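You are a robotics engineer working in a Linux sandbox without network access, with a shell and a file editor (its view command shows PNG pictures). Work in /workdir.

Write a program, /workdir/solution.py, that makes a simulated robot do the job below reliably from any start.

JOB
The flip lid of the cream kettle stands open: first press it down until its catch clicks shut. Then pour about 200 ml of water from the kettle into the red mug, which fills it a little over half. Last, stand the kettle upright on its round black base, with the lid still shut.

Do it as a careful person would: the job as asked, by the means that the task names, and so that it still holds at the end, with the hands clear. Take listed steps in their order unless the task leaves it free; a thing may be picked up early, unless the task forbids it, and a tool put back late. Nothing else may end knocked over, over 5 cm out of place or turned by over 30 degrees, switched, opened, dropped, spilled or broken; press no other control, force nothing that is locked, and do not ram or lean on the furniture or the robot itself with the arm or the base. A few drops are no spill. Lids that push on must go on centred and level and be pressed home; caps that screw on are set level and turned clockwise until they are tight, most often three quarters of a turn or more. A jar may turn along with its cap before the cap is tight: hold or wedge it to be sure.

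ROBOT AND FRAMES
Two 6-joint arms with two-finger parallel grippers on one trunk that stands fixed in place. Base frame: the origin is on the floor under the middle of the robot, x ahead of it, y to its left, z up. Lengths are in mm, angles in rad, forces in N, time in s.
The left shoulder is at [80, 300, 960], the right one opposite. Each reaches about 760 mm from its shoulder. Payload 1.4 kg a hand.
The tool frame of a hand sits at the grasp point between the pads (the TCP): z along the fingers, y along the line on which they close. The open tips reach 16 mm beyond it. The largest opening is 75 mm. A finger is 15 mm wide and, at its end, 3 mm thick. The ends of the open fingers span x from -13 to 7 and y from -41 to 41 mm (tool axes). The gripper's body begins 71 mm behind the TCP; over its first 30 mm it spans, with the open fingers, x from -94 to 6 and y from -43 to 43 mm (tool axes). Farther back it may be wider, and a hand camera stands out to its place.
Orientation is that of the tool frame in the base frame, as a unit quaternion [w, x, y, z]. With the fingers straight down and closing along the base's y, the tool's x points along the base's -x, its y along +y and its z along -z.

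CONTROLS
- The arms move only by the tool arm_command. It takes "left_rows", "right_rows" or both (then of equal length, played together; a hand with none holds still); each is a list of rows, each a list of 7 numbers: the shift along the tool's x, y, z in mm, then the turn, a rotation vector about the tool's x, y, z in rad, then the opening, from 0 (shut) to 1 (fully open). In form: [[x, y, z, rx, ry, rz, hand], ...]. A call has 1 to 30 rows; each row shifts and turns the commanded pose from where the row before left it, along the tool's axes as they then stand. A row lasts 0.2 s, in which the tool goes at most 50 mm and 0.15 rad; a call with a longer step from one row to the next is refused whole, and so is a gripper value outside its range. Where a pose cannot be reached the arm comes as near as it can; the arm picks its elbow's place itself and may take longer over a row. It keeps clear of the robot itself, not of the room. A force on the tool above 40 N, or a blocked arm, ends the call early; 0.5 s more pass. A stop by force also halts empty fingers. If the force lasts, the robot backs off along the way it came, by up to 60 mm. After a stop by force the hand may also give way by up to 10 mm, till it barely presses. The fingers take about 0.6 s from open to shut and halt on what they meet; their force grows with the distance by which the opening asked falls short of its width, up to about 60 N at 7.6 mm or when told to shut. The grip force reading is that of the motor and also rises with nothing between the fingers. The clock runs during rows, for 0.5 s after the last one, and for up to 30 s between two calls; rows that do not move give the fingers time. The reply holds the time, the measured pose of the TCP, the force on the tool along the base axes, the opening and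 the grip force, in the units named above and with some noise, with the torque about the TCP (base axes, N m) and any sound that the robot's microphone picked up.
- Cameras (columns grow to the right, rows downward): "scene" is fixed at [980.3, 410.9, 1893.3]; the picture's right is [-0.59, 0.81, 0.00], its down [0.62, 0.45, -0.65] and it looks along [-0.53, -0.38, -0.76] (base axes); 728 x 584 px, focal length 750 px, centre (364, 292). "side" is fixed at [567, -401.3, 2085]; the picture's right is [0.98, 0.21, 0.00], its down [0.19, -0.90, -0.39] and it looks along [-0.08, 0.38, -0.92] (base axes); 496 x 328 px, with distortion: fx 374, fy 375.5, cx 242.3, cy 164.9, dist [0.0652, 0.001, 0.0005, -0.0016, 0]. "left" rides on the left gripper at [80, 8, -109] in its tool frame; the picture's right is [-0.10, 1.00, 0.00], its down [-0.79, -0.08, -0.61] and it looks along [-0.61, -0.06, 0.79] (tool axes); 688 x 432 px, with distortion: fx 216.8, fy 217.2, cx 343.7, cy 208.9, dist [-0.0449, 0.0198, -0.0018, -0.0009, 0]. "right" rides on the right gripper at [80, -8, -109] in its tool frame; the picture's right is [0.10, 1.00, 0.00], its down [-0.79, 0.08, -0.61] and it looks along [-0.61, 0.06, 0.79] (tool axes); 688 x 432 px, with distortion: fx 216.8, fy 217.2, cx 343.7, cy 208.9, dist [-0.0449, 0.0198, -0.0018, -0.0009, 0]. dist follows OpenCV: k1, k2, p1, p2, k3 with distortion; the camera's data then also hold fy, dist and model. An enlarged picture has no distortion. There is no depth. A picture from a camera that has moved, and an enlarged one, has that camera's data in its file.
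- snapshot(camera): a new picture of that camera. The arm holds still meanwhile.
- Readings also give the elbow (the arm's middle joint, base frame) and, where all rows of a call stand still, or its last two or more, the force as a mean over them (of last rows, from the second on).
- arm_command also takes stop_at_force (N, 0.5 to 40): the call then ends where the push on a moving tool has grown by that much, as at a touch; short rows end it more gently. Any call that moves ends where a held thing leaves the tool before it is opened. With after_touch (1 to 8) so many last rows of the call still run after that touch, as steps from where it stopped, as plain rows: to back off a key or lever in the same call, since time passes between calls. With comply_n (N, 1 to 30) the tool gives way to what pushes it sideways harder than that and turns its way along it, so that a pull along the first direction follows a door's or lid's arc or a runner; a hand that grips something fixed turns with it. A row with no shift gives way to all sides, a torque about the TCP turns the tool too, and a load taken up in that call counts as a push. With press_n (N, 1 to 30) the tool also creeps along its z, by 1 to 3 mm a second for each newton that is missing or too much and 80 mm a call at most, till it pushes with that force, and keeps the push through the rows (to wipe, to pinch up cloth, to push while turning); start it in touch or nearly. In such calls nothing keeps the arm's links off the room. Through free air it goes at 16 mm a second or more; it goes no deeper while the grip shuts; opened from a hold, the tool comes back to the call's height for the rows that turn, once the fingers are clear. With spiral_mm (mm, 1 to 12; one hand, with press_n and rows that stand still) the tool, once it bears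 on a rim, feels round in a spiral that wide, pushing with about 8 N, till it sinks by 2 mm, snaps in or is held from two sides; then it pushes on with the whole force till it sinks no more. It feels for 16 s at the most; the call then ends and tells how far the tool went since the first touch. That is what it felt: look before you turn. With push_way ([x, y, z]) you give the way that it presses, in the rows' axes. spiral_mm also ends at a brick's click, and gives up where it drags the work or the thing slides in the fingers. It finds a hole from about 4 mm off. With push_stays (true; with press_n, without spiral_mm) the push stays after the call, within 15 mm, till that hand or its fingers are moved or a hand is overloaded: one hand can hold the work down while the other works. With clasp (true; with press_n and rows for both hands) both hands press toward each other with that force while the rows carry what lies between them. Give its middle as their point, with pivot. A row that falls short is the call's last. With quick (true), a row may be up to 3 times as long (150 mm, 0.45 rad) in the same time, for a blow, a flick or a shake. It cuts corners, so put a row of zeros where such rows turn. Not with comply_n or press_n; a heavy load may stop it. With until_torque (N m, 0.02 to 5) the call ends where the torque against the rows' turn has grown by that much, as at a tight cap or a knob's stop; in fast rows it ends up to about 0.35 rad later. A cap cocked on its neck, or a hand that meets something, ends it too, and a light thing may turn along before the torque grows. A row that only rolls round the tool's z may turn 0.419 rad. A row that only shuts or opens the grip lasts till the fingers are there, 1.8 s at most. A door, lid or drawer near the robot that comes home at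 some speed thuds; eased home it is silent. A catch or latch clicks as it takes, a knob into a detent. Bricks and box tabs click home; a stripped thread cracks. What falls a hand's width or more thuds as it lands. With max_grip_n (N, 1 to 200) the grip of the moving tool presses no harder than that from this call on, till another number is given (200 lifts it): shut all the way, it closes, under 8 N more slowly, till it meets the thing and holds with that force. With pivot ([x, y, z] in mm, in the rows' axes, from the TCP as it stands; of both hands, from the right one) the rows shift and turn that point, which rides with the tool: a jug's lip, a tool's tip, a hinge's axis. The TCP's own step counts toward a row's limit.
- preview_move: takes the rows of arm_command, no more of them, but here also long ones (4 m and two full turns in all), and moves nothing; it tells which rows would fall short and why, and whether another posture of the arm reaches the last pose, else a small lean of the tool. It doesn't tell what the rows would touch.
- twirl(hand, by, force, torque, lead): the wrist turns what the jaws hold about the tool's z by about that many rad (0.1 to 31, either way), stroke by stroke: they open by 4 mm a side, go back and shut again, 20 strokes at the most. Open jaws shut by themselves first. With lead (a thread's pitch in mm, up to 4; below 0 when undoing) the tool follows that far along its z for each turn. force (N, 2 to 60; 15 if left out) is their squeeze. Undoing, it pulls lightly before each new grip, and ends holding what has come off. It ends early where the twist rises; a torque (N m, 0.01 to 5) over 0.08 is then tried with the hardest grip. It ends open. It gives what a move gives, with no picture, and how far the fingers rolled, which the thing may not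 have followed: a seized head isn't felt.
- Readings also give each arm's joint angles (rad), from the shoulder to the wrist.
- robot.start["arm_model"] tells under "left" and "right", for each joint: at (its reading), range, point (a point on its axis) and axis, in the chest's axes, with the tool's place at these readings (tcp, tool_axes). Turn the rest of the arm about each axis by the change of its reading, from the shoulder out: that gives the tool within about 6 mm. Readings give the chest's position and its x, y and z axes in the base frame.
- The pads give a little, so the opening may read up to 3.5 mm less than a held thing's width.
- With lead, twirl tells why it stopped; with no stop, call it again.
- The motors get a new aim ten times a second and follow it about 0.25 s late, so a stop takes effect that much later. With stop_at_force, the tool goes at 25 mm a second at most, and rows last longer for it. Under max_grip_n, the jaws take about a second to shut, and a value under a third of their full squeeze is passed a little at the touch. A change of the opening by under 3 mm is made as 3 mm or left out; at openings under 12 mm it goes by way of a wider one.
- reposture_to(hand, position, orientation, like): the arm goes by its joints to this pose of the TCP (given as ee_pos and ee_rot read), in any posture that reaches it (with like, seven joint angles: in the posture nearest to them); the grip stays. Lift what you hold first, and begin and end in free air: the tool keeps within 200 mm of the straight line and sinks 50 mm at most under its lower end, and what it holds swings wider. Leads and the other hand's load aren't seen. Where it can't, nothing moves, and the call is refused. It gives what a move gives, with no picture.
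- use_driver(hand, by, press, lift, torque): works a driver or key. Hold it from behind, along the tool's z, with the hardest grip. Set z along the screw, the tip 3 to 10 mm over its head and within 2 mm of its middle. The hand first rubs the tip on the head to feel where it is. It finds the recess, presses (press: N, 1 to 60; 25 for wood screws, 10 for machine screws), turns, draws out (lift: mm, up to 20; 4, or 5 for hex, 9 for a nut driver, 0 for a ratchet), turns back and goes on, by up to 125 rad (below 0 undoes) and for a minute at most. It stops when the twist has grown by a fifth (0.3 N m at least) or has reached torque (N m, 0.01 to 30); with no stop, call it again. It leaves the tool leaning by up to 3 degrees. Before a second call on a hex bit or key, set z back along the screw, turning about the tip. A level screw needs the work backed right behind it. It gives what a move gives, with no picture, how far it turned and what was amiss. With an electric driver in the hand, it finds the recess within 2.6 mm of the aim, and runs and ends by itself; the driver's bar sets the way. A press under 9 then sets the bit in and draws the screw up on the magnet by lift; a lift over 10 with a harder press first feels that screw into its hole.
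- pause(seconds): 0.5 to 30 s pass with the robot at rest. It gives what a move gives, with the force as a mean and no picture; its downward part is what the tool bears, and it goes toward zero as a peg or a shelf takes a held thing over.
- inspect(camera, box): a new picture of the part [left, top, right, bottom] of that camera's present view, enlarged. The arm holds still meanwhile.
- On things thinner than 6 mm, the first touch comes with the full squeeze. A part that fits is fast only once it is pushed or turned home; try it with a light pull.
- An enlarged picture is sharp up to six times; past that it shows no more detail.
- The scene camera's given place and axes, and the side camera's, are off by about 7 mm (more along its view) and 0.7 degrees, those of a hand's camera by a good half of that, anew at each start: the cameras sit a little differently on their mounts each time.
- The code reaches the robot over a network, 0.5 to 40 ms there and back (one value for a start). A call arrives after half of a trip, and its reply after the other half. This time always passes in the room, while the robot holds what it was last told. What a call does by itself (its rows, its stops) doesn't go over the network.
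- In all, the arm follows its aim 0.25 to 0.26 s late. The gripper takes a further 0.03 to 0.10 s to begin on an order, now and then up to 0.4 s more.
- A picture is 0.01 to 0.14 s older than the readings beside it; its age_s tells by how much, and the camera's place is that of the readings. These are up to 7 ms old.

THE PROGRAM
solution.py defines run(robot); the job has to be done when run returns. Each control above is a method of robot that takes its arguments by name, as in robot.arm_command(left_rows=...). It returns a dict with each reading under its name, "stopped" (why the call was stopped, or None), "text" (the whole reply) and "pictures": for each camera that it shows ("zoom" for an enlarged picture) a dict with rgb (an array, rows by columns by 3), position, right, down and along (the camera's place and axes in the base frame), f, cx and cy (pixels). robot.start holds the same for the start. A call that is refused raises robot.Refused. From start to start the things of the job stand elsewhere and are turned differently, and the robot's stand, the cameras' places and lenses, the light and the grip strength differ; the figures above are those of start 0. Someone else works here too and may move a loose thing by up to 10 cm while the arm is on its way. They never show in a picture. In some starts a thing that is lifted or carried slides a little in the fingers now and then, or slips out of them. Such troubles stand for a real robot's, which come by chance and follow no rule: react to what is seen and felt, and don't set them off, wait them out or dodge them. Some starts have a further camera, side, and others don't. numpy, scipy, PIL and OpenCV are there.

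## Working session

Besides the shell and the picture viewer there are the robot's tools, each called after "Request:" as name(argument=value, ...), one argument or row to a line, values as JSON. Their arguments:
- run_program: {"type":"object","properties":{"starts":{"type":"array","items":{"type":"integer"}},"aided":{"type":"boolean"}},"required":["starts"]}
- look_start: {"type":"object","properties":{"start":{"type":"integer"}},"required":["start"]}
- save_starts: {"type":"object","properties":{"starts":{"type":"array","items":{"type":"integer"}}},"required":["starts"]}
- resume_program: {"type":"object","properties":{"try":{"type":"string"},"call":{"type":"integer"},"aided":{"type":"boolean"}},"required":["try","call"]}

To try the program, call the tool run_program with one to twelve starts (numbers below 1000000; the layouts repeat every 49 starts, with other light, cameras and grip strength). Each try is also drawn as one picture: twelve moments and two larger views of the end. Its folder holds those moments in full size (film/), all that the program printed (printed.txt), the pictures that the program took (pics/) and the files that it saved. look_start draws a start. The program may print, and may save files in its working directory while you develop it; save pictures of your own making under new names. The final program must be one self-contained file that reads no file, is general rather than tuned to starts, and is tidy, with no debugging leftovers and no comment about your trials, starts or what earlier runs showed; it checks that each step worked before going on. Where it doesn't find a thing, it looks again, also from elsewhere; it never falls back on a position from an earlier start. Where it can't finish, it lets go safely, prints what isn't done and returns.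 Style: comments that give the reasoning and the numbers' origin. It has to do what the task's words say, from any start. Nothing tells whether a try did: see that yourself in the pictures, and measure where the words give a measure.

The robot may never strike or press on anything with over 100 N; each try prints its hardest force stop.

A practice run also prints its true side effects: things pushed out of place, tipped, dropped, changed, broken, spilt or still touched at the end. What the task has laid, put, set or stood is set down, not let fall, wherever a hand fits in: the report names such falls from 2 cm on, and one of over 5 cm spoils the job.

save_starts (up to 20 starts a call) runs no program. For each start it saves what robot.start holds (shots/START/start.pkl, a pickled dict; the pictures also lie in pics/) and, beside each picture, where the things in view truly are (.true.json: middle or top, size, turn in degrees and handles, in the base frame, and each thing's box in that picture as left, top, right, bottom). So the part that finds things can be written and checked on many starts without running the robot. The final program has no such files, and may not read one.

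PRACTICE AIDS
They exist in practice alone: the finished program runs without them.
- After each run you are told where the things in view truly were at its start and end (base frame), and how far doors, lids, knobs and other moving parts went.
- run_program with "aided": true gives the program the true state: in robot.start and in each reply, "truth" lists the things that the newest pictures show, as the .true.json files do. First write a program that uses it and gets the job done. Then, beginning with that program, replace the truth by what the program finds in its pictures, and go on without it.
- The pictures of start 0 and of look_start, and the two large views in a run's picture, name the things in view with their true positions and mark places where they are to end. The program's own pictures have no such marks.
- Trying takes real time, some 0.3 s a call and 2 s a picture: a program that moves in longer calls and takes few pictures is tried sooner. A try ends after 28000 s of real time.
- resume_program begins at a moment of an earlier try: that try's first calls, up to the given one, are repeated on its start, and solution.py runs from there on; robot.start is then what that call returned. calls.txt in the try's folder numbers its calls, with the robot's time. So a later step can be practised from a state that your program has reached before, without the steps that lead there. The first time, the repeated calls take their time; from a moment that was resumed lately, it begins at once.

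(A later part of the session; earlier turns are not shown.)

View /workdir/v/a.png

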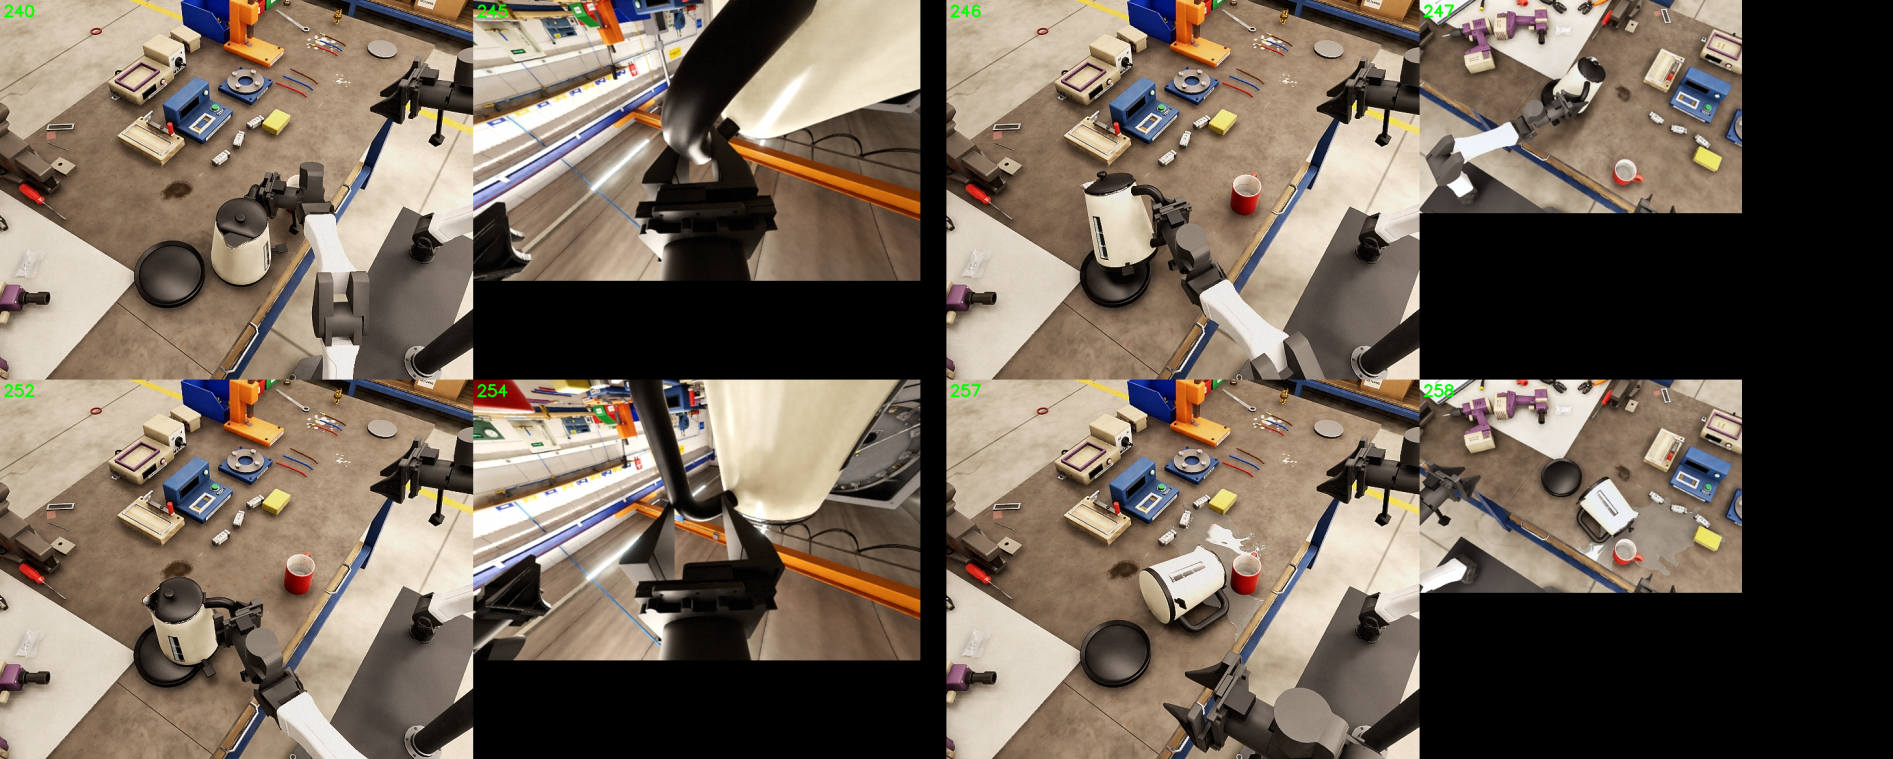

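```bash
cd /workdir && ls src dev && wc -l src/*.py && cat src/h_job.py
```

```text
dev:
cal.py
conv.pkl
conv.py
conv2.py
conv_R.npy
dbg.py
e1.py
e10.py
e11.py
e2.py
e3.py
e4.py
e5.py
e6.py
e7.py
e8.py
e9.py
g
g1.pkl
gaugeset.py
gdata.py
head.py
layouts.py
lib0.py
map.pkl
mkmap.py
p1.json
p2.json
p3.json
res.py
shapes0.py
sim.py
slides.pkl
slides.py
src_037
sub.py
truthlib.py
v1.py
v2.py
v3.py
views.pkl
vis0.py
x.py
y.py

src:
a_geom.py
b_arm.py
c_shapes.py
d_vision.py
e_room.py
f_world.py
g_motion.py
h_job.py
   99 src/a_geom.py
  117 src/b_arm.py
   95 src/c_shapes.py
  232 src/d_vision.py
   33 src/e_room.py
  277 src/f_world.py
  141 src/g_motion.py
  796 src/h_job.py
 1790 total


# ---------------------------------------------------------------- the job
# The wrists are too soft to hold the kettle out in front of the fingers. So the handle's bar is
# taken from the side, with one finger through the loop: the kettle then hangs beside the wrist,
# and rolling the hand pours. A "hold" is a hand and the side (+1 left) that the kettle is on.

HOLDS = [(hand, side) for hand in HUB for side in (1, -1)]
GAPE = 0.7  # 52 mm: the inner finger just passes between bar and body
WAY_OUT = [(-4, 0), (62, 2), (82, 30)]  # mm back and up; the tips clear the bar after 44
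FULL_WEIGHT = 12.5  # N, with water
MASS_CENTRE = np.array([4, 0, 76, 1.0])
WANTED, ENOUGH = 200.0, 186.0  # ml; topping up adds 15 ml at the least
FEET = {"kettle": 74, "mug": 34, "base": 89}  # radii
YAWS = np.arange(72) * 5 * DEG


def on_handle(side, depth=17.0):
    """The tool in the kettle's frame. The bar leans in by 2.7 degrees. An 11 degree pitch keeps
    the camera 14 mm off the bench; at a depth of 17 mm the finger meets the top of the loop."""
    return pose(ry(-2.7 * DEG) @ aim(side * 90 * DEG, 11 * DEG), BAR) @ shift(0, 0, depth)


def on_knob(kettle, heading):
    return pose(aim(heading, 7 * DEG), apply(kettle, KNOB)) @ shift(2, 0, 4)


def pouring(mug, yaw, tilt, higher=0.0):
    """The kettle with its lip over the mug, 6 mm short of the middle as the stream runs forward.

    Under 74 degrees the belly would meet the mug's handle, so the lip is held higher there."""
    height = MUG_HEIGHT + 28 + 2 * max(0, 74 - tilt / DEG) + higher
    return pose(rz(yaw) @ ry(-tilt), mug[:3, 3] + rz(yaw) @ [6, 0, height]) @ shift(*-LIP)


class Job:
    def __init__(self, robot):
        self.robot, self.world = robot, World(robot.start)
        self.arms = Arms(robot, self.world)
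        self.fixed = [camera for camera in FIXED if camera in self.world.place]
        self.home = self.edge = None  # the kettle's first pose, and the bench's near edge
        self.hold = None  # while the handle is gripped
        self.grip = None  # then the tool's pose in the kettle's frame
        self.aloft = False
        self.seen, self.denied = set(), set()  # things that the last look showed, and showed gone
        self.water = self.reading = 0.0  # ml known to be in the mug, and those last read
        self.tilt, self.bias = 0.0, np.zeros(3)  # the pour's last tilt and its aim's correction
        self.hull = kettle_shape(0)[0].mean(1)[::9]

    # ------------------------------------------------------------ looking

    def snapshot(self, camera):
        if camera in HUB:  # a picture is older than its readings, so the arm has to be at rest
            self.arms.pause(0.5)
        return View(self.arms.hear(self.robot.snapshot(camera=camera))["pictures"][camera])

    def enlarged(self, camera, name, height, half):
        """An enlarged picture of all within half (mm) of the point at a height over a thing."""
        whole, at = copy(self.world.first[camera]), self.world.given(camera)
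        whole.eye, whole.axes = at[:3, 3], at[:3, :3].T
        middle = apply(self.world.onto(camera) @ self.world.at[name], height * UP)
        box = whole.project(middle) + np.array([[-half], [half]]) / whole.grain(middle)
        box = np.clip(box, [[0], [20]], whole.size - [[20], [0]]).astype(int)
        return View(self.robot.inspect(camera=camera, box=box.ravel().tolist())["pictures"]["zoom"])

    def study(self, camera, view, names, known=(), everywhere=False):
        """The things that a picture shows. One that isn't in its place any more is searched for."""
        world, seen = self.world, set()
        for name in names:
            found = name in world.at and world.see(camera, view, name)
            dbg.see(camera, name, found, world)  #D
            if found is False and not (name == "kettle" and self.hold):
                found = name in world.at and world.refit(camera, view, name)
                dbg("refit", found) if dbg.calls else 0  #D
                if not found and name not in known:
                    found = world.search(camera, view, name, everywhere)
                    dbg("searched", camera, name, found, world.at[name][:2, 3].round() if found else "") if dbg.calls else 0  #D
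            if found:
                seen.add(name)
            elif found is False:
                self.denied.add(name)
        return seen

    def look(self, *hands, names=THINGS, known=frozenset(), everywhere=False):
        """Look with a fixed camera, which tells whether something was moved, and then with the
        hands named, which tell where they are. Gives the things seen by the last camera."""
        seen = last = set()
        for camera in (*self.fixed, *hands):
            if camera in HUB or seen != set(names):
                view = self.snapshot(camera)
                last = self.study(camera, view, names, seen | known, everywhere)
                seen = seen | last
                if len(seen) == len(THINGS) and not self.hold:
                    self.world.see_bench(camera, view)
        self.seen = seen | known
        if self.hold and "kettle" in self.seen:
            self.grip = inverse(self.world.at["kettle"]) @ self.world.tool(self.hold[0])
        return last

    def find_things(self):
        for camera in (*self.fixed, *HUB):
            view = self.world.first[camera]
            if camera in HUB:
                self.world.see_fingers(camera, view)
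            self.study(camera, view, THINGS, set(self.world.at))
        for hand in HUB:
            self.park(hand)
        self.find(THINGS)
        self.home = self.world.at["kettle"]
        # The floor may have the bench's colour, but the things' feet show how near the bench comes.
        self.edge = min(self.world.at[name][0, 3] - radius for name, radius in FEET.items())
        if "side" in self.fixed:
            self.world.see_bench("side", self.snapshot("side"))
        dbg.state("found", self)  #D

    def find(self, names):
        """See these things afresh, if need be with the free hands from high above the bench.

        An arm that holds the kettle may hide one of them till it has moved on, which is no
        reason to stop unless a picture shows its place empty."""
        self.denied = set()
        self.look()
        missing = sorted(set(names) - self.seen)
        for swing, hand in product((0.6, 0.1, 1.0), HUB):
            if missing and not (self.hold and self.hold[0] == hand):
                # Pitched down by 39 degrees, the camera sees from 340 mm ahead to 1 m.
                self.arms.go(hand, PARKED + [-swing * np.sign(HUB[hand][1]), 0, 0, 0.45, 0, 0])
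                self.look(hand, names=missing, everywhere=True)
                missing = sorted(set(missing) - self.seen)
                self.park(hand)
        dbg("still missing", missing, self.denied) if missing else 0  #D
        if missing and (not self.hold or self.denied & set(missing)):
            raise Setback("can't see the " + " or the ".join(missing))

    def park(self, hand):
        """Draw an arm back, swung outward if it would hide a thing from the scene camera."""
        eye = self.world.place["scene"][:3, 3]
        sights = [np.linspace(eye, at[:3, 3] + 60 * UP, 40) for at in self.world.at.values()]
        options = PARKED + np.outer([0, 0.5, 1.0, -0.4], [np.sign(HUB[hand][1]), 0, 0, 0, 0, 0])
        apart = [balls_gap(np.vstack([eye, *sights]), np.column_stack(arm_balls(hand, q, 1))).min()
                 for q in options]
        if not self.arms.go(hand, options[np.minimum(apart, 70).argmax()]):
            raise Setback(f"the {hand} arm can't draw back")

    def approach(self, hand, aimed, opening):
        """Travel to the tool pose aimed() and look from there; False if the kettle was moved."""
        before, q = self.world.at["kettle"], self.arms.reach(hand, aimed())
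        if slack(q) < 0 or not self.arms.go(hand, q, opening):
            return False
        seen = self.look(hand)
        dbg.state("approach %s" % sorted(seen), self)  #D
        return seen and "kettle" in self.seen and self.unmoved(before)

    def unmoved(self, before, name="kettle"):
        step = step_between(before, self.world.at[name])
        return norm(step[:3]) < 15 and (norm(step[3:]) < 8 * DEG or name != "kettle")

    def touched(self):
        self.world.stand("kettle", self.world.at["kettle"], 8)

    # ------------------------------------------------------------ the lid

    def lid_path(self, hand, rotation, behind):
        """Tool poses that take the shut fingers round the hinge and down onto the knob.

        They start behind the lid where the hand can get there. Otherwise they are laid on its
        top edge, 104 mm from the hinge, and draw it along. From 40 degrees it falls by itself."""
        first = 120 if behind else 88
        arc = [(first, 175), (first, 135)] + [(angle, 88) for angle in np.linspace(first, 25, 7)]
        points = [HINGE + r * np.array([-np.cos(a * DEG), 0, np.sin(a * DEG)]) for a, r in arc]
        tools = np.array([pose(rotation, p) @ shift(0, 0, 4)
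                          for p in apply(self.world.at["kettle"], points)])
        tools[0] = tools[0] @ shift(0, 0, -50)
        return tools

    def lid_plans(self):
        """Hands and their attitudes for the lid, best first. Tight ones are for a far kettle."""
        kettle, plans = self.world.at["kettle"], []
        for hand, heading, pitch, roll in product(HUB, range(-100, 101, 10), range(-24, 37, 12),
                                                  (-90, -60, 60, 90)):
            rotation = aim(heading * DEG, pitch * DEG, roll * DEG)
            behind = np.cos(heading * DEG - yaw_of(kettle)) < 0.35
            q = self.arms.reach(hand, self.lid_path(hand, rotation, behind))
            ease = slack(q).min()
            if ease < 0.03 or self.arms.room(hand, q, 0, ("mug", "base")).min() < 8:
                continue
            centres, radii = self.arms.balls(hand, q, 0)
            local = apply(inverse(kettle), centres)
            before = kettle_gap(local[:3 if behind else 2], self.world.lid) - radii
            during = (kettle_gap(local[2:]) - radii)[:, 2:]
            during[:, :len(FINGER)] += 15  # these are meant to come down on the lid
            room = min(before.min(), during.min())
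            if room > -9:  # the balls are that much larger than the hand
                camera = inverse(self.arms.tool(hand, q[0]) @ camera_mount(hand)) @ kettle
                merit = min(ease, 0.4) + min(room, 20) / 60 - abs(pitch - 12) / 150 + 0.3 * behind
                merit += min(in_picture(apply(camera, self.hull)).mean(), 0.4)
                tight = pitch < 0 or ease < 0.08 or room < 4
                plans.append((merit if not tight else room - 99, hand, rotation, behind))
        return [plan[1:] for plan in sorted(plans, key=lambda plan: -plan[0])]

    def sweep_lid(self, hand, rotation, behind):
        arms = self.arms
        if not self.approach(hand, lambda: self.lid_path(hand, rotation, behind)[0], 0):
            return
        path = self.lid_path(hand, rotation, behind)
        if arms.glide(hand, path[1:2]) and arms.settle(hand, path[1], 4):
            if arms.glide(hand, path[2:], 0.3):
                # The wrist is a spring of about 0.17 N a millimetre: aiming deeper presses harder.
                for depth in (20, 35, 48):
                    arms.glide(hand, [raised(path[-1], -depth)], 0.3)
                    arms.pause(0.5)
                    if arms.clicked:
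                        break
            arms.glide(hand, [raised(path[-1], 45) @ shift(0, 0, -30)])
        self.touched()

    def shut_lid(self):
        world, tried = self.world, 0
        while world.lid:
            plans = self.lid_plans()
            if not plans:
                self.take(HOLDS)
                self.set_down_for(self.pouring_holds())
                plans = self.lid_plans()
            if not plans or tried > 3:
                raise Setback("the lid doesn't click shut")
            hand, rotation, behind = plans[min(len(plans) - 1, 3 * tried)]
            dbg("lid plan", len(plans), hand, behind, rotation[:, 2].round(2), rotation[:, 0].round(2))  #D
            self.sweep_lid(hand, rotation, behind)
            dbg.state("swept click=%s" % self.arms.clicked, self)  #D
            if self.arms.clicked:
                world.set_lid(0.0)
                self.check_lid()
            if world.lid:
                self.park(hand)
                self.find(["kettle"])
            tried += 1

    def check_lid(self):
        view = self.snapshot("scene")
        self.study("scene", view, ["kettle"])
        if self.world.lid_stands("scene", view):
            self.world.set_lid(LID_OPEN)
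        dbg("lid edges", *self.world.last)  #D

    # ------------------------------------------------------------ turning the kettle on the spot

    def kettle_room(self, kettles, names=("mug", "base")):
        """For poses of the kettle: its distance from the other things."""
        points = self.hull @ np.swapaxes(kettles[..., :3, :3], -1, -2) + kettles[..., None, :3, 3]
        return np.min([self.world.gap(name, points).min(-1) for name in names], 0)

    def spin_plan(self, holds):
        """The turn by the knob that best prepares one of these holds, if any does."""
        kettle, best = self.world.at["kettle"], None
        worth = self.prospects(holds, [kettle[:2, 3]])[2][0]
        for way in (1, -1):
            turns = way * YAWS[:28]
            spins = np.array([pose(rz(a), kettle[:3, 3]) @ shift(*-kettle[:3, 3]) for a in turns])
            free = self.kettle_room(spins @ kettle)
            free = free > min(6, free[0] - 1)
            gain = np.interp(yaw_of(kettle) + turns, YAWS, worth, period=2 * np.pi)
            for hand, heading in product(HUB, np.arange(-120, 121, 5) * DEG):
                tools = spins @ on_knob(kettle, heading)
                q = self.arms.reach(hand, np.array([tools, raised(tools, 25) @ shift(0, 0, -60)]))
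                ease = slack(q).min(0)
                if ease[0] < 0.06:
                    continue
                centres, radii = self.arms.balls(hand, q[:, 0], 0.8)
                near = (kettle_gap(apply(inverse(kettle), centres)) - radii)[:, FINGERS.stop:]
                clear = (self.arms.room(hand, q[0], 0.8, ("mug", "base")) > 12) & (near.min() > 8)
< truncated lines 337-559 >
... np.array([0, 0, 0, -rest, 0, 0]))
            world.ride(hand, self.grip)
            raise Setback("the kettle has slid in the fingers")
        seen = set()
        for camera, view in views.items():
            seen |= self.study(camera, view, others, seen)
        self.study(hand, own, others, others)

    def carry(self, goals, land):
        """Take the kettle to the first of these poses that there is a way to."""
        hand = self.hold[0]
        for goal in goals:
            plan = self.carry_plan(goal, land)
            if plan:
                break
        else:
            raise Setback("there is no way to carry the kettle")
        done = self.arms.play(hand, *plan)
        self.aloft = not land
        self.arms.pause(0.5)
        dbg.load("carried", self, goal)  #D
        self.follow(10)
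        dbg.state("carried", self, goal)  #D
        if not done:
            raise Setback("the arm stopped with the kettle")
        return goal

    def set_down_for(self, wanted):
        """Stand the kettle on a bare spot where one of the wanted holds can take it, and let go."""
        world, spots = self.world, CELLS[::3, ::3].reshape(-1, 3)[:, :2]
        spots = spots[(world.litter_near(spots, 80) < 1.9) & (np.abs(spots[:, 1]) < 220)
                      & (spots[:, 0] > self.edge + 35) & (spots[:, 0] < 680)]
        kettles, then, later = self.prospects(wanted, [*spots, self.home[:2, 3]])
        own = self.hold_merits(self.hold, kettles, grip=self.grip)
        # The knob is best reached near the robot, and on the middle line by either hand.
        far = norm(kettles[..., :2, 3] - (450, 0)) / 1000
        then = np.maximum(np.where(then > 0.1, then.clip(max=0.8), -1), later / 2 - 0.2 - 2 * far)
        merits = own.clip(max=0.8) + then - far
        merits[(own < 0.05) | (self.kettle_room(kettles) < 25)] = np.nan
        order = np.argsort(-merits, None)[:min(120, np.isfinite(merits).sum()):8]
        dbg("set down", len(spots), own.flat[order[:1]].round(2), then.flat[order[:1]].round(2))  #D
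        self.park_other(self.hold[0])
        self.carry(kettles.reshape(-1, 4, 4)[order], True)
        self.let_go()

    # ------------------------------------------------------------ pouring

    def pouring_holds(self):
        return [("right", 1) if self.world.at["mug"][1, 3] < 0 else ("left", -1)]

    def pour_merits(self, yaws):
        """For ways to face the mug: about 0 or more where every tilt of the pour is a rest."""
        kettles = np.array([[pouring(self.world.at["mug"], yaw, tilt * DEG, higher) for yaw in yaws]
                            for tilt, higher in ((66, 25), (74, 0), (94, 0))])
        merits = self.rests(self.hold[0], kettles, self.grip).min(0)
        merits[self.kettle_room(kettles[0], ["base"]) < 30] = -1
        dbg("pour", merits.max().round(3), yaws[merits.argmax()] / DEG)  #D
        return merits

    def watcher(self, yaw, fixed):
        """A camera that will see the water past the kettle: a fixed one, or the free hand's."""
        world, arms, (hand, _) = self.world, self.arms, self.hold
        free, mug = OTHER[hand], world.at["mug"]
        kettles = np.array([pouring(mug, yaw, tilt * DEG) for tilt in (76, 88)])
        joints = arms.reach(hand, kettles @ self.grip)

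        def sight(eye, posture):
            """How many of the wall's 25 columns show at 140 and at 200 ml."""
            rows = np.searchsorted(DEPTHS * ML_PER_MM, [140, WANTED])
            wall, shown = (part[rows] for part in far_wall(mug, eye))
            for kettle, q in zip(kettles, joints):
                then = world.supposing({hand: q, free: posture}, kettle=kettle)
                shown &= then.unhidden(eye, wall.reshape(-1, 3), "mug", 5).reshape(2, -1)
            return shown.sum(1).min()

        for camera in fixed:
            if sight(world.place[camera][:3, 3], world.joints[free]) >= 10:
                return camera
        postures = arms.chance.uniform(LOW + 0.15, HIGH - 0.15, (150000, 6))
        postures[:, 0] = np.abs(postures[:, 0]) * -0.75 * np.sign(HUB[free][1])
        postures = postures[postures[:, 1:3].sum(1) < 2.8]
        cameras = arms.tool(free, postures) @ camera_mount(free)
        toward = apply(mug, 80 * UP) - cameras[:, :3, 3]
        steep = np.arcsin(-unit(toward)[:, 2]) / DEG
        local = np.einsum("kij,ki->kj", cameras[:, :3, :3], toward)
        good = np.flatnonzero((np.abs(steep - 48) < 12) & in_picture(local + [0, 70, 0])
                              & in_picture(local - [0, 70, 70]) & (norm(toward) < 650))
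        good = good[arms.room(free, postures[good], 1) > 60]
        nearest = good[np.argsort(norm(toward[good]) + 60 * norm(postures[good, 4:]))[:30]]
        sights = [min(sight(cameras[i, :3, 3], postures[i]), 18) for i in nearest]
        dbg("vantage", len(good), max(sights, default=0))  #D
        if max(sights, default=0) < 8 or not arms.go(free, postures[nearest[np.argmax(sights)]]):
            raise Setback("no camera can see into the mug")
        return free

    def gauge(self, camera):
        """The water in the mug, in ml; None if the mug has gone or the picture misleads."""
        # On a copy, since dozens of like pictures would make the filter sure of their one error.
        world, view = self.world.supposing(), self.enlarged(camera, "mug", 60, 85)
        if not world.see(camera, view, "mug"):
            dbg("no mug", camera, world.last)  #D
            return None
        wall, shown = far_wall(world.onto(camera) @ world.at["mug"], view.eye)
        shown[::8] &= world.visible(camera, view, "mug")(wall[::8].reshape(-1, 3)).reshape(-1, 25)
        water = water_in(view, wall, shown & np.repeat(shown[::8], 8, 0))
        if self.water > 150 and water < self.water - 30:  # the water can't sink
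            dbg("sunk", camera, water, self.water)  #D
            return None
        self.water = max(self.water, min(water, self.reading))  # what two pictures agree on
        self.reading = water
        return water

    def tip(self, yaw, tilt, pace):
        hand = self.hold[0]
        goal = shift(*self.bias) @ pouring(self.world.at["mug"], yaw, tilt)
        command = self.loaded(hand, goal, self.grip)[1]
        if np.isnan(command).any() or not self.arms.play(hand, [np.clip(command, LOW, HIGH)], pace):
            raise Setback("the arm stopped with the kettle over the mug")

    def dose(self, yaw, camera):
        """Tip the kettle a little farther whenever the flow dies down, till the mug holds enough.

        Each degree lets out about 20 ml, and takes some seconds over it."""
        world, tilt = self.world, 66 * DEG
        water = self.gauge(camera)
        if water is not None and water < WANTED - 4 and self.tilt > 70 * DEG:
            tilt = self.tilt - 3 * DEG  # just short of where it flowed before
            self.tip(yaw, tilt, 0.2)
        # By 87 degrees even a low filling shows in the mug, and by 98 the kettle is empty.
        while water is not None and water < WANTED - 4 and tilt < (98 if water else 87) * DEG:
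            tilt += np.clip((WANTED - water) / 35, 0.8, 2) * DEG
            self.tip(yaw, tilt, 0.15)
            self.tilt, readings = tilt, [water]
            for wait in range(16 if water or tilt > 73 * DEG else 2):
                self.arms.pause(0.5)
                water = self.gauge(camera)
                readings.append(water)
                if water is None:
                    return
                # Stopping the flow takes about half as long as from one reading to the next.
                coming = min(water - readings[-2], 20) / 2 if readings[-2] else 0
                if water + coming > WANTED + 1:
                    return
                if wait >= 2 and water - readings[-3] < 4 and (water or wait >= 3):
                    break
            self.follow(3, ())
            miss = apply(pouring(world.at["mug"], yaw, tilt), LIP) - apply(world.at["kettle"], LIP)
            self.bias = np.clip(self.bias + 0.5 * miss, -25, 25)
            dbg.state("pour %.1f %s" % (tilt / DEG, np.round(readings[1:]).astype(int)), self)  #D

    def pour_once(self, fixed):
        world = self.world
        if not self.hold:
            self.find(["mug"])
            self.take(self.pouring_holds())
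        self.park_other(self.hold[0])
        self.find(["mug"])
        mug, self.bias = world.at["mug"], np.zeros(3)
        yaws = np.arange(180) * 2 * DEG
        merits = self.pour_merits(yaws)
        yaws = [yaws[i] for i in np.argsort(-merits)[:4] if merits[i] > -0.03]
        yaw = yaw_of(self.carry([pouring(mug, yaw, 65 * DEG, 25) for yaw in yaws], False))
        if self.pour_merits([yaw])[0] < -0.1:
            raise Setback("the kettle has turned in the fingers")
        camera = self.unmoved(mug, "mug") and self.watcher(yaw, fixed)
        if camera and "mug" in self.look(*{camera} & set(HUB)) and self.unmoved(mug, "mug"):
            try:
                self.dose(yaw, camera)
            finally:
                self.tip(yaw, 66 * DEG, 0.6)
            for _ in range(3):  # the water comes to rest
                self.arms.pause(0.5)
                self.gauge(camera)
            self.follow(5)
            dbg.state("poured %s %.0f %.0f" % (camera, self.water, self.reading), self)  #D
        self.park_other(self.hold[0])

    def pour(self):
        for fixed in [self.fixed] * 3 + [()] * 2:  # if a fixed camera won't do, a hand's has to
            if self.water < ENOUGH:
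                self.pour_once(fixed)
        if self.water < ENOUGH:
            raise Setback(f"the mug holds only about {self.water:.0f} ml")

    # ------------------------------------------------------------ onto the base

    def seats(self, yaws):
        base = self.world.at["base"]
        return np.array([standing(*base[:2, 3], yaw, BENCH + SEAT) for yaw in yaws])

    def off_seat(self):
        """From the kettle's foot to its seat. The dish leaves it 5 mm of play."""
        return (self.seats([0])[0] - self.world.at["kettle"])[:3, 3]

    def seated(self):
        """Whether the kettle is down in the dish. On the rim it would stand only 6 mm higher and
        lean by 3 degrees, and it may have pushed the base: that takes enlarged pictures."""
        world = self.world
        if norm(self.off_seat()) > 25:
            return False
        world.loosen("base", [1.5, 1.5, 0, 0, 0, 0])
        for camera in self.fixed:
            self.study(camera, self.enlarged(camera, "base", 105, 165), ["kettle", "base"], THINGS)
        off, lean = self.off_seat(), np.arccos(world.at["kettle"][2, 2].clip(max=1))
        dbg("seated?", off.round(1), "lean %.1f" % (lean / DEG), bool(self.hold))  #D
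        if self.hold:  # a hand may hold it a little high, which is harmless right over the dish
            spare = 4.5 - norm(off[:2])
            return spare > 0 and -4.5 - spare < off[2] < 10 and lean < 2.5 * DEG
        return norm(off[:2]) < 8 and -4.5 < off[2] < 10 and lean < 1.7 * DEG

    def carry_to_base(self):
        seats = self.seats(YAWS)
        free = self.kettle_room(seats, ["mug"]) > 15
        merits = {hold: (free * self.hold_merits(hold, seats, ["mug"])) for hold in HOLDS}
        best = {hold: merits[hold].max() for hold in HOLDS}
        dbg("base", {k: round(v, 2) for k, v in best.items()})  #D
        if max(best.values()) <= 0:
            raise Setback("the base is out of reach")
        wanted = [hold for hold in HOLDS if best[hold] >= min(0.7, 0.9 * max(best.values()))]
        if self.hold in wanted:
            self.park_other(self.hold[0])
            merit = free * self.hold_merits(self.hold, seats, ["mug"], self.grip)
            self.carry([seats[i] for i in np.argsort(-merit)[:8] if merit[i] > 0], True)
        else:
            self.take(wanted)

    def put_on_base(self):
        bias, hops = np.zeros(3), 0
        for _ in range(10):
            if not self.hold or norm(self.off_seat()) > 25:
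                self.find(["base"])
            dbg("seat", self.off_seat().round(1))  #D
            if self.seated():
                break
            if not self.hold or norm(self.off_seat()) > 25:
                self.carry_to_base()
            elif hops >= 4 and norm(self.off_seat()) < 10:
                break  # each hop loosens the grip, and a kettle left free shows best how it stands
            else:  # friction holds the arm off its aim: aim beyond by as much
                bias, hops = bias + 0.7 * self.off_seat() * [1, 1, 0], hops + 1
                self.hop(shift(*bias) @ self.seats([yaw_of(self.world.at["kettle"])])[0])
        if self.hold:
            self.let_go()
        for hand in HUB:
            self.park(hand)
        self.find(["kettle"])
        dbg.state("end %s" % self.off_seat().round(1), self)  #D
        if not self.seated():
            raise Setback("the kettle doesn't stand in the dish of its base")

    def hop(self, seat):
        hand, arms, now = self.hold[0], self.arms, self.world.at["kettle"]
        kettles = np.array([now, raised(now, 18), raised(seat, 22), raised(seat, -4)])
        path = self.loaded(hand, kettles, self.grip)[1]
        if slack(path).min() < -0.1:
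            raise Setback("the base is out of reach")
        arms.play(hand, [*path, arms.reach(hand, seat @ self.grip)], [0.5, 0.2, 0.1, 0.12, 0.5])
        self.follow(5)
        dbg.state("hop", self, seat)  #D

    def finish(self):
        self.check_lid()
        if self.world.lid:
            self.shut_lid()
            self.put_on_base()

    def recover(self):
        """Get the kettle standing and the hands clear, whatever has happened."""
        if self.hold:
            hand = self.hold[0]
            self.arms.pause(0.5)
            if self.aloft and self.world.width[hand] > 15:
                self.set_down_for(HOLDS)
            else:
                self.let_go()
        self.aloft = False
        for hand in HUB:
            self.park(hand)


def run(robot):
    robot = dbg.wrap(robot)  #D
    job = Job(robot)
    dbg.job = job  #D
    steps = [("finding the things", job.find_things), ("shutting the lid", job.shut_lid),
             ("pouring", job.pour), ("standing the kettle on its base", job.put_on_base),
             ("the last check", job.finish)]
    troubles = Setback, robot.Refused, ValueError  # the last is for a pose that can't be solved
    for _ in range(8):
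        try:
            while steps:
                steps[0][1]()
                steps.pop(0)
            return print(f"Done: the mug holds about {job.water:.0f} ml.")
        except troubles as reason:
            print(f"Trouble with {steps[0][0]}: {reason}")
            dbg("SETBACK", reason)  #D
        try:
            job.recover()
        except troubles as reason:
            print(f"Trouble with getting clear: {reason}")
            dbg("SETBACK clear", reason)  #D
    print("Not done:", ", ".join(name for name, _ in steps))
```

```bash
cd /workdir && cat src/g_motion.py
```

```text
# ---------------------------------------------------------------- moving the arms

class Setback(Exception):
    """A step went wrong and has to be begun again; the message says why."""


PARKED = np.array([0, -0.5, 1.3, 1.0, 0, 0])  # drawn back, with the hand 380 mm over the bench
ROW = np.array([48, 0.145])  # mm and rad: just within what one row may do
MOST_ROWS = 30


def timed(hand, path, paces=1.0):
    """A path of joint vectors, closely spaced, and how many rows it takes to each of them."""
    path = np.asarray(path)
    fine = np.vstack([np.linspace(a, b, 12, endpoint=False) for a, b in zip(path, path[1:])]
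                     + [path[-1]])
    tools = tool_at(hand, fine)
    turns = turn_of(np.swapaxes(tools[:-1, :3, :3], 1, 2) @ tools[1:, :3, :3])
    rows = (np.c_[norm(np.diff(tools[:, :3, 3], axis=0)), norm(turns)] / ROW).max(1)
    rows = rows / np.repeat(np.broadcast_to(paces, len(path) - 1), 12) + 1e-6
    return fine, np.r_[0, np.cumsum(rows)]


class Arms:
    """Plans and plays moves. All joint vectors here are the motors' angles."""

    def __init__(self, robot, world):
        self.robot, self.world = robot, world
        self.command = dict(world.joints)
        self.opening = dict.fromkeys(HUB, 1.0)
        self.clicked = False
        self.chance = np.random.default_rng(1)

    def hear(self, reply):
        self.clicked |= "click" in reply["text"]
        return reply

    def pause(self, seconds):
        self.world.read(self.hear(self.robot.pause(seconds=seconds)))

    def play(self, hand, path, paces=1.0, opening=None):
        """Move the command along a path; False if the robot stopped or fell short."""
        if opening is not None:
            self.opening[hand] = opening
        fine, rows = timed(hand, [self.command[hand], *path], paces)
        marks = np.linspace(0, rows[-1], int(np.ceil(rows[-1])) + 1)
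        tools = tool_at(hand, np.transpose([np.interp(marks, rows, q) for q in fine.T]))
        steps = [inverse(a) @ b for a, b in zip(tools, tools[1:])]
        rows = [np.r_[s[:3, 3], turn_of(s[:3, :3]), self.opening[hand]].tolist() for s in steps]
        for first in range(0, len(rows), MOST_ROWS):
            reply = self.robot.arm_command(**{hand + "_rows": rows[first:first + MOST_ROWS]})
            self.world.read(self.hear(reply))
            if reply["stopped"] or "reach" in reply["text"]:
                dbg("STOP", hand, reply["stopped"], reply["text"].split("\n")[-1], ((self.world.joints[hand] - fine[-1]) / DEG).round(1))  #D
                self.command[hand] = self.world.joints[hand]  # the robot now holds where it is
                return False
        self.command[hand] = fine[-1]
        return True

    def grip(self, hand, opening):
        return self.play(hand, [self.command[hand]], opening=opening)

    def reach(self, hand, tools):
        return joints_for(hand, tools) - self.world.offset(hand)

    def tool(self, hand, q):
        return tool_at(hand, q + self.world.offset(hand))

    def glide(self, hand, tools, pace=0.5, opening=None):
        """Through some poses of the tool that lie close together."""
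        path = self.reach(hand, np.array(tools))
        if slack(path).min() < 0:
            return False
        return self.play(hand, path, pace, opening)

    def settle(self, hand, tool, within=2.5):
        """Friction holds the joints up to two degrees off their command: aim beyond by as much."""
        goal = self.reach(hand, tool)
        for _ in range(4):
            miss = step_between(self.world.tool(hand), tool)
            if norm(miss[:3]) < within and norm(miss[3:]) < 1.5 * DEG:
                return True
            aimed = np.clip(self.command[hand] + goal - self.world.joints[hand], LOW, HIGH)
            if np.isnan(aimed).any() or not self.play(hand, [aimed], 0.5):
                return False
        return norm(step_between(self.world.tool(hand), tool)[:3]) < 3 * within

    def floor(self, points):
        """The height to keep above: 35 mm for small things, more away from the job's corner."""
        apart = np.min([norm(points[..., :2] - at[:2, 3]) for at in self.world.at.values()]
                       + [np.full(points.shape[:-1], 450)], 0)
        return BENCH + 35 + np.clip(np.minimum(apart - 280, points[..., 0] - 330), 0, None)

    def balls(self, hand, q, opening):
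        return arm_balls(hand, q + self.world.offset(hand), opening)

    def gaps(self, hand, q, opening, names=THINGS):  #D
        centres, radii = self.balls(hand, q, opening)  #D
        return centres, radii, np.min([self.world.gap(name, centres) for name in names], 0) - radii  #D
    #D
    def clearances(self, hand, q, opening, names=THINGS):
        """The least distance of the arm from the things and the other arm, and from the bench."""
        centres, radii = self.balls(hand, q, opening)
        other = np.column_stack(self.world.balls(OTHER[hand]))[::2]
        gaps = [self.world.gap(name, centres) for name in names if name in self.world.at]
        gaps = np.min([balls_gap(centres, other) - 20, *gaps], 0) - radii
        above = (centres[..., 2] - self.floor(centres) - radii)[..., :-3]  # not the shoulder
        return np.nan_to_num(np.stack([gaps.min(-1), above.min(-1) + 20], -1), nan=-999)

    def room(self, hand, q, opening, names=THINGS):
        return self.clearances(hand, q, opening, names).min(-1)

    def go(self, hand, goal, opening=None):
        """Travel by the shortest of some random routes that keeps 30 mm from everything."""
        start, best = self.world.joints[hand], (-np.inf, None)
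        wide = max(self.opening[hand], opening or 0)
        ends = self.clearances(hand, np.array([start, goal]), wide)
        t = np.linspace(0, 1, 13)[1:, None]
        for spread in (0, 0.15, 0.3, 0.3, 0.45, 0.45, 0.6, 0.6):
            count = 50 if spread else 1
            vias = start + np.sort(self.chance.random((count, 2, 1)), 1) * (goal - start)
            drawn_back = self.chance.random((count, 2, 1)) * min(1, 3 * spread)
            vias += (PARKED - vias) * drawn_back * [0, 1, 1, 1, 0, 0]
            vias = np.clip(vias + self.chance.normal(0, spread, vias.shape), LOW + 0.1, HIGH - 0.1)
            routes = np.insert(np.tile([start, goal], (count, 1, 1)), [1, 1], vias, axis=1)
            q = routes[:, :-1, None] + t * np.diff(routes, axis=1)[:, :, None]
            q = q.reshape(count, -1, 6)
            gone = np.cumsum(norm(np.diff(q, axis=1, prepend=routes[:, :1])), 1)[..., None]
            # Near an end that is itself closer than that, the distance only has to grow: by
            # 40 mm a radian from the things, by 150 from the bench, which a hand may start below.
            need = np.minimum(ends[0] + [40, 150] * gone, ends[1] + 40 * (gone[:, -1:] - gone)) - 3
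            short = (self.clearances(hand, q, wide) - need.clip(max=30)).min((1, 2)).clip(max=0)
            merit = short - gone[:, -1, 0]
            if merit.max() > best[0]:
                best = merit.max(), routes[merit.argmax(), 1:], short[merit.argmax()]
            if best[2] == 0:
                break
        dbg("go", hand, "spread", spread, "short %.0f" % best[2], ends.round().tolist()) if spread > 0.15 else 0  #D
        return best[2] > -12 and self.play(hand, best[1], 0.8, opening)
```

```bash
cd /workdir && sed -n 268,505p src/h_job.py
```

```text
                    continue
                centres, radii = self.arms.balls(hand, q[:, 0], 0.8)
                near = (kettle_gap(apply(inverse(kettle), centres)) - radii)[:, FINGERS.stop:]
                clear = (self.arms.room(hand, q[0], 0.8, ("mug", "base")) > 12) & (near.min() > 8)
                ease = np.minimum.accumulate(np.where(clear & free, ease, 0))
                merit = gain - np.abs(turns) / 30 + np.minimum(ease, 0.25) / 6
                merit[(ease < 0.06) | (gain < gain[0] + 0.025)] = -9
                if merit.max() > (best[0] if best else -9):
                    best = merit.max(), hand, heading, turns[merit.argmax()]
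        return best and best[1:]

    def spin(self, hand, heading, angle):
        """Pinch the shut lid's knob and turn the kettle about its own axis."""
        arms, world = self.arms, self.world

        def outside():
            return raised(on_knob(world.at["kettle"], heading), 25) @ shift(0, 0, -60)

        self.park_other(hand)
        if not (self.approach(hand, outside, 0.8) and arms.settle(hand, outside(), 4)):
            return
        kettle, tool = world.at["kettle"], on_knob(world.at["kettle"], heading)
        way_in = [raised(tool, 10) @ shift(0, 0, -15), tool]
        if arms.glide(hand, way_in) and arms.settle(hand, tool):
            self.look(names=["kettle"])
            if self.unmoved(kettle):
                arms.grip(hand, 0)
                dbg.state("pinch w %.1f" % world.width[hand], self)  #D
                if 15 < world.width[hand] < 28:  # the knob is 23 mm wide
                    pinch = inverse(kettle) @ tool
                    kettles = [kettle @ pose(rz(a)) for a in np.linspace(0, angle, 12)]
                    arms.glide(hand, [k @ pinch for k in kettles], 0.45)
                    world.at["kettle"] = world.tool(hand) @ inverse(pinch)
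                    self.touched()
        arms.grip(hand, 0.8)
        arms.glide(hand, [raised(world.tool(hand), 25) @ shift(0, 0, -60)])
        self.look(hand)
        dbg.state("spun", self)  #D

    def park_other(self, hand):
        if norm((self.world.joints[OTHER[hand]] - PARKED)[1:]) > 0.2:
            self.park(OTHER[hand])

    # ------------------------------------------------------------ taking hold and letting go

    def loaded(self, hand, kettles, grip):
        """The joints that hold the kettle in these poses, and the commands that get them there."""
        q = self.arms.reach(hand, kettles @ grip)
        return q, q - sag(hand, q, (kettles @ MASS_CENTRE)[..., :3], FULL_WEIGHT - self.water / 100)

    def hold_merits(self, hold, kettles, names=("mug", "base"), grip=None):
        """For poses of the kettle: above 0 where this hold can be taken, lifted and left, 1 at
        best. A grip that has slid leaves the hand elsewhere than the one meant."""
        hand, grip = hold[0], on_handle(hold[1]) if grip is None else grip
        tools = [raised(kettles @ grip @ shift(0, 0, -back), up) for back, up in WAY_OUT]
        q = self.arms.reach(hand, np.array(tools))
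        lifted = self.loaded(hand, raised(kettles, 50), grip)
        merits = (slack(np.array([*q, *lifted])).min(0) - 0.04) / 0.25
        ok = merits > 0
        if ok.any():
            centres, radii = self.arms.balls(hand, q[:, ok], GAPE)
            gaps = np.min([self.world.gap(name, centres) for name in names], 0) - radii
            links = np.einsum("kji,hkbj->hkbi", kettles[ok, :3, :3],
                              centres[:, :, CAMERA + 1:] - kettles[ok, None, :3, 3])
            room = np.minimum(gaps.min((0, 2)), kettle_gap(links).min((0, 2)) - 45)
            camera = np.maximum(centres[:2, :, CAMERA, :2], (self.edge + 40, -np.inf))
            litter = self.world.litter_near(camera, 30).max(0).clip(max=4)
            merits[ok] = np.minimum(merits[ok], (room - 4) / 25).clip(max=1) * (1 - 0.2 * litter)
        return merits

    def prospects(self, holds, spots):
        """For the kettle on each spot at each of YAWS: its pose, the merit of the best of these
        holds, and the merit that turning it by the knob leads to, less 0.1 for each 50 degrees."""
        kettles = np.array([[standing(x, y, yaw) for yaw in YAWS] for x, y in spots])
        merits = np.max([self.hold_merits(hold, kettles) for hold in holds], 0)
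        worth = np.min([np.roll(merits, i, 1) for i in (-1, 0, 1)], 0)  # a turn lags a little
        worth, free = np.where(worth > 0, 0.7 + worth, 0), self.kettle_room(kettles) > 4
        for _ in YAWS:
            beside = np.maximum(np.roll(worth, 1, 1), np.roll(worth, -1, 1))
            worth = np.maximum(worth, beside - 0.01) * free
        return kettles, merits, worth - 0.7

    def grasp(self, hold):
        (hand, side), arms, world = hold, self.arms, self.world

        def at_depth(depth, height=0):
            return raised(world.at["kettle"] @ on_handle(side, depth), height)

        self.park_other(hand)
        if not self.approach(hand, lambda: at_depth(-65, 30), GAPE):
            return
        # The camera looks again just before the bar and once more with the bar between the fingers.
        for depth in (-35, 8):
            before = world.at["kettle"]
            there = arms.glide(hand, [at_depth(depth)])
            lag = arms.command[hand] - world.joints[hand]  # friction's, on the way in
            there = there and arms.settle(hand, at_depth(depth))
            if not (there and self.look(hand, names=["kettle"]) and self.unmoved(before)):
                return self.back_out(hand)
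        arms.play(hand, [arms.reach(hand, at_depth(21)) + lag], 0.2)
        arms.grip(hand, 0)
        self.hold, self.grip = hold, inverse(world.at["kettle"]) @ world.tool(hand)
        self.touched()
        seen = "kettle" in self.look(hand, names=["kettle"])
        dbg.state("grasp w %.1f slid %.0f" % (world.width[hand], self.slid()), self)  #D
        if not (seen and 17 < world.width[hand] < 25 and self.slid() < 8):  # the bar is 21 mm thick
            self.let_go()

    def slid(self):
        """By how much (mm) the grip is shallower or higher than meant. That shortens the line of
        contact along the bar, and the kettle's weight then pries the fingers open."""
        down, _, ahead = apply(inverse(self.grip), BAR)
        return down + 0.84 * (ahead + 17)

    def back_out(self, hand):
        tool = self.world.tool(hand)
        self.arms.glide(hand, [raised(tool, up) @ shift(0, 0, -back) for back, up in WAY_OUT[1:]])

    def let_go(self):
        hand = self.hold[0]
        self.arms.play(hand, [self.world.joints[hand]], 0.3)  # so that the arm doesn't spring
        self.arms.grip(hand, GAPE)
        self.hold = None
        self.back_out(hand)
        self.world.loosen("kettle", [4, 4, 2, 2 * DEG, 2 * DEG, 3 * DEG])
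        self.look(hand)
        dbg.state("let go", self)  #D

    def take(self, wanted):
        """Get the kettle into one of these holds, turning it or handing it over as needed."""
        holds, balked, unused = wanted, dict.fromkeys(HOLDS, 0), HOLDS
        for _ in range(16):
            if self.hold and self.hold not in wanted:
                unused = [hold for hold in unused if hold != self.hold]
                self.set_down_for(wanted)
                holds, balked = wanted, dict.fromkeys(HOLDS, 0)
            if not self.hold:
                self.find(["kettle"])
                kettle = self.world.at["kettle"][None]
                merit, hold = max((self.hold_merits(hold, kettle)[0] - 0.3 * balked[hold], hold)
                                  for hold in holds)
                plan = merit < 0.45 and not self.world.lid and self.spin_plan(holds)
                dbg("take", hold, "now %.2f" % merit, plan and (plan[0], round(plan[1] / DEG), round(plan[2] / DEG)))  #D
                if plan:
                    self.spin(*plan)
                elif merit > 0:
                    self.grasp(hold)
                    balked[hold] += 1
                elif holds != HOLDS:  # any hold will do to stand it elsewhere, best a fresh one
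                    holds = unused if holds is wanted else HOLDS
                else:
                    break
            if self.hold in wanted:
                return
        raise Setback("can't get hold of the kettle's handle")

    # ------------------------------------------------------------ carrying
    # The robot takes an arm that ends a call over 0.2 rad from its command for blocked and lets
    # it sink. The kettle bends the wrist by more than that in most postures, so a carry is one
    # call, and ends either set down or in a posture with a short lever.

    def rests(self, hand, kettles, grip):
        """For poses of the kettle: by how much (rad) a call may end there in the air."""
        q, command = self.loaded(hand, kettles, grip)
        bend = np.nan_to_num(np.abs(command - q).max(-1), nan=9)
        return np.minimum(np.minimum(slack(q), slack(command)) - 0.03, 3 * (0.175 - bend))

    def carry_plan(self, goal, land):
        """The commands of a carry and their paces, or None."""
        hand, arms, start = self.hold[0], self.arms, self.world.at["kettle"]
        ends = np.array([raised(start, 20 if self.aloft else 45), raised(goal, 40 if land else 15)])
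        t = np.linspace(0, 1, 13)
        q = np.linspace(*arms.reach(hand, ends @ self.grip), len(t))
        if np.isnan(q).any():
            return None
        # Spare height is for a kettle that slides down. Nearer the shoulder the arm lifts higher.
        for spare, pull in product((30, 0), (0, 60, 120)):
            kettles = arms.tool(hand, q) @ inverse(self.grip)
            inward = unit((HUB[hand] - kettles[:, :3, 3]) * [1, 1, 0])
            kettles[:, :3, 3] += pull * np.sin(np.pi * t)[:, None] * inward
            tries = np.array([raised(kettles, height) for height in range(0, 200, 10)])
            lowest = (tries[..., 2, :3] @ self.hull.T).min(-1) + tries[..., 2, 3]
            free = (self.kettle_room(raised(tries, -spare)) > 35) & (lowest > BENCH + 40)
            rise = 10.0 * free.argmax(0) + 999 * ~free.any(0)
            kettles[:, 2, 3] += (rise - 22 * np.abs(np.subtract.outer(t, t)) * 12).max(1)
            if land:
                kettles = np.concatenate([kettles, [raised(goal, 25), raised(goal, -4)]])
            else:
                kettles = np.concatenate([kettles, [goal]])
            joints, path = self.loaded(hand, kettles, self.grip)
            room = arms.room(hand, joints[1:len(t) - 1], 0.3, ("mug", "base")).min()
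            if min(slack(joints).min(), slack(path).min()) < 0.01 or room < 5:
                continue
            slow = [0.7] + [1.0] * (len(t) - 1) + ([0.7, 0.25, 0.8] if land else [0.4])
            if not self.aloft:  # first take up the weight
                path, slow = [self.loaded(hand, start, self.grip)[1], *path], [0.8, *slow]
            if land:  # and give it to what the kettle stands on
                path = [*path, arms.reach(hand, goal @ self.grip)]
            rows = timed(hand, [arms.command[hand], *path], slow)[1][-1]
            if rows < MOST_ROWS:
                return path, np.array(slow) * max(rows / (MOST_ROWS - 0.1), 0.5)
        return None

    def follow(self, doubt, others=("mug", "base")):
        """After a move with the kettle: expect it where the hand has taken it, and look."""
        world, hand = self.world, self.hold[0]
        world.loosen(hand + " play", np.array([0.3, 1, 1, 1, 0.8, 0.8]) * doubt * 0.08 * DEG)
        world.ride(hand, self.grip)
        if world.width[hand] < 15:
            raise Setback("the kettle has slipped out of the fingers")
        own = self.snapshot(hand)
        views = {camera: self.snapshot(camera) for camera in self.fixed}
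        # The hand's camera sees only the handle and one flank, so the fixed ones have a say.
        found = world.see(hand, own, "kettle")
        says = [world.see(camera, view, "kettle") for camera, view in views.items()]
        if not found or False in says and not any(says):
            dbg("doubt", found, says)  #D
            found = world.search_hand({**views, hand: own}, self.hold, self.grip) or found
            dbg("searched", hand, "kettle", found)  #D
        self.grip = inverse(world.at["kettle"]) @ world.tool(hand)
        swing = step_between(on_handle(self.hold[1]), self.grip)[3:]
        if not found or self.aloft and (self.slid() > 22 or norm(swing) > 18 * DEG):
            dbg.state("slid %.0f" % self.slid(), self)  #D
            # Making up for over 20 degrees of sideways swing would bring the hand down on the
            # bench. The rest is left to the kettle, which rights itself as it lands.
            rest = swing[0] - swing[0].clip(-20 * DEG, 20 * DEG)
            self.grip = nudged(self.grip, np.array([0, 0, 0, -rest, 0, 0]))
            world.ride(hand, self.grip)
            raise Setback("the kettle has slid in the fingers")
        seen = set()
        for camera, view in views.items():
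            seen |= self.study(camera, view, others, seen)
        self.study(hand, own, others, others)

    def carry(self, goals, land):
        """Take the kettle to the first of these poses that there is a way to."""
        hand = self.hold[0]
        for goal in goals:
```

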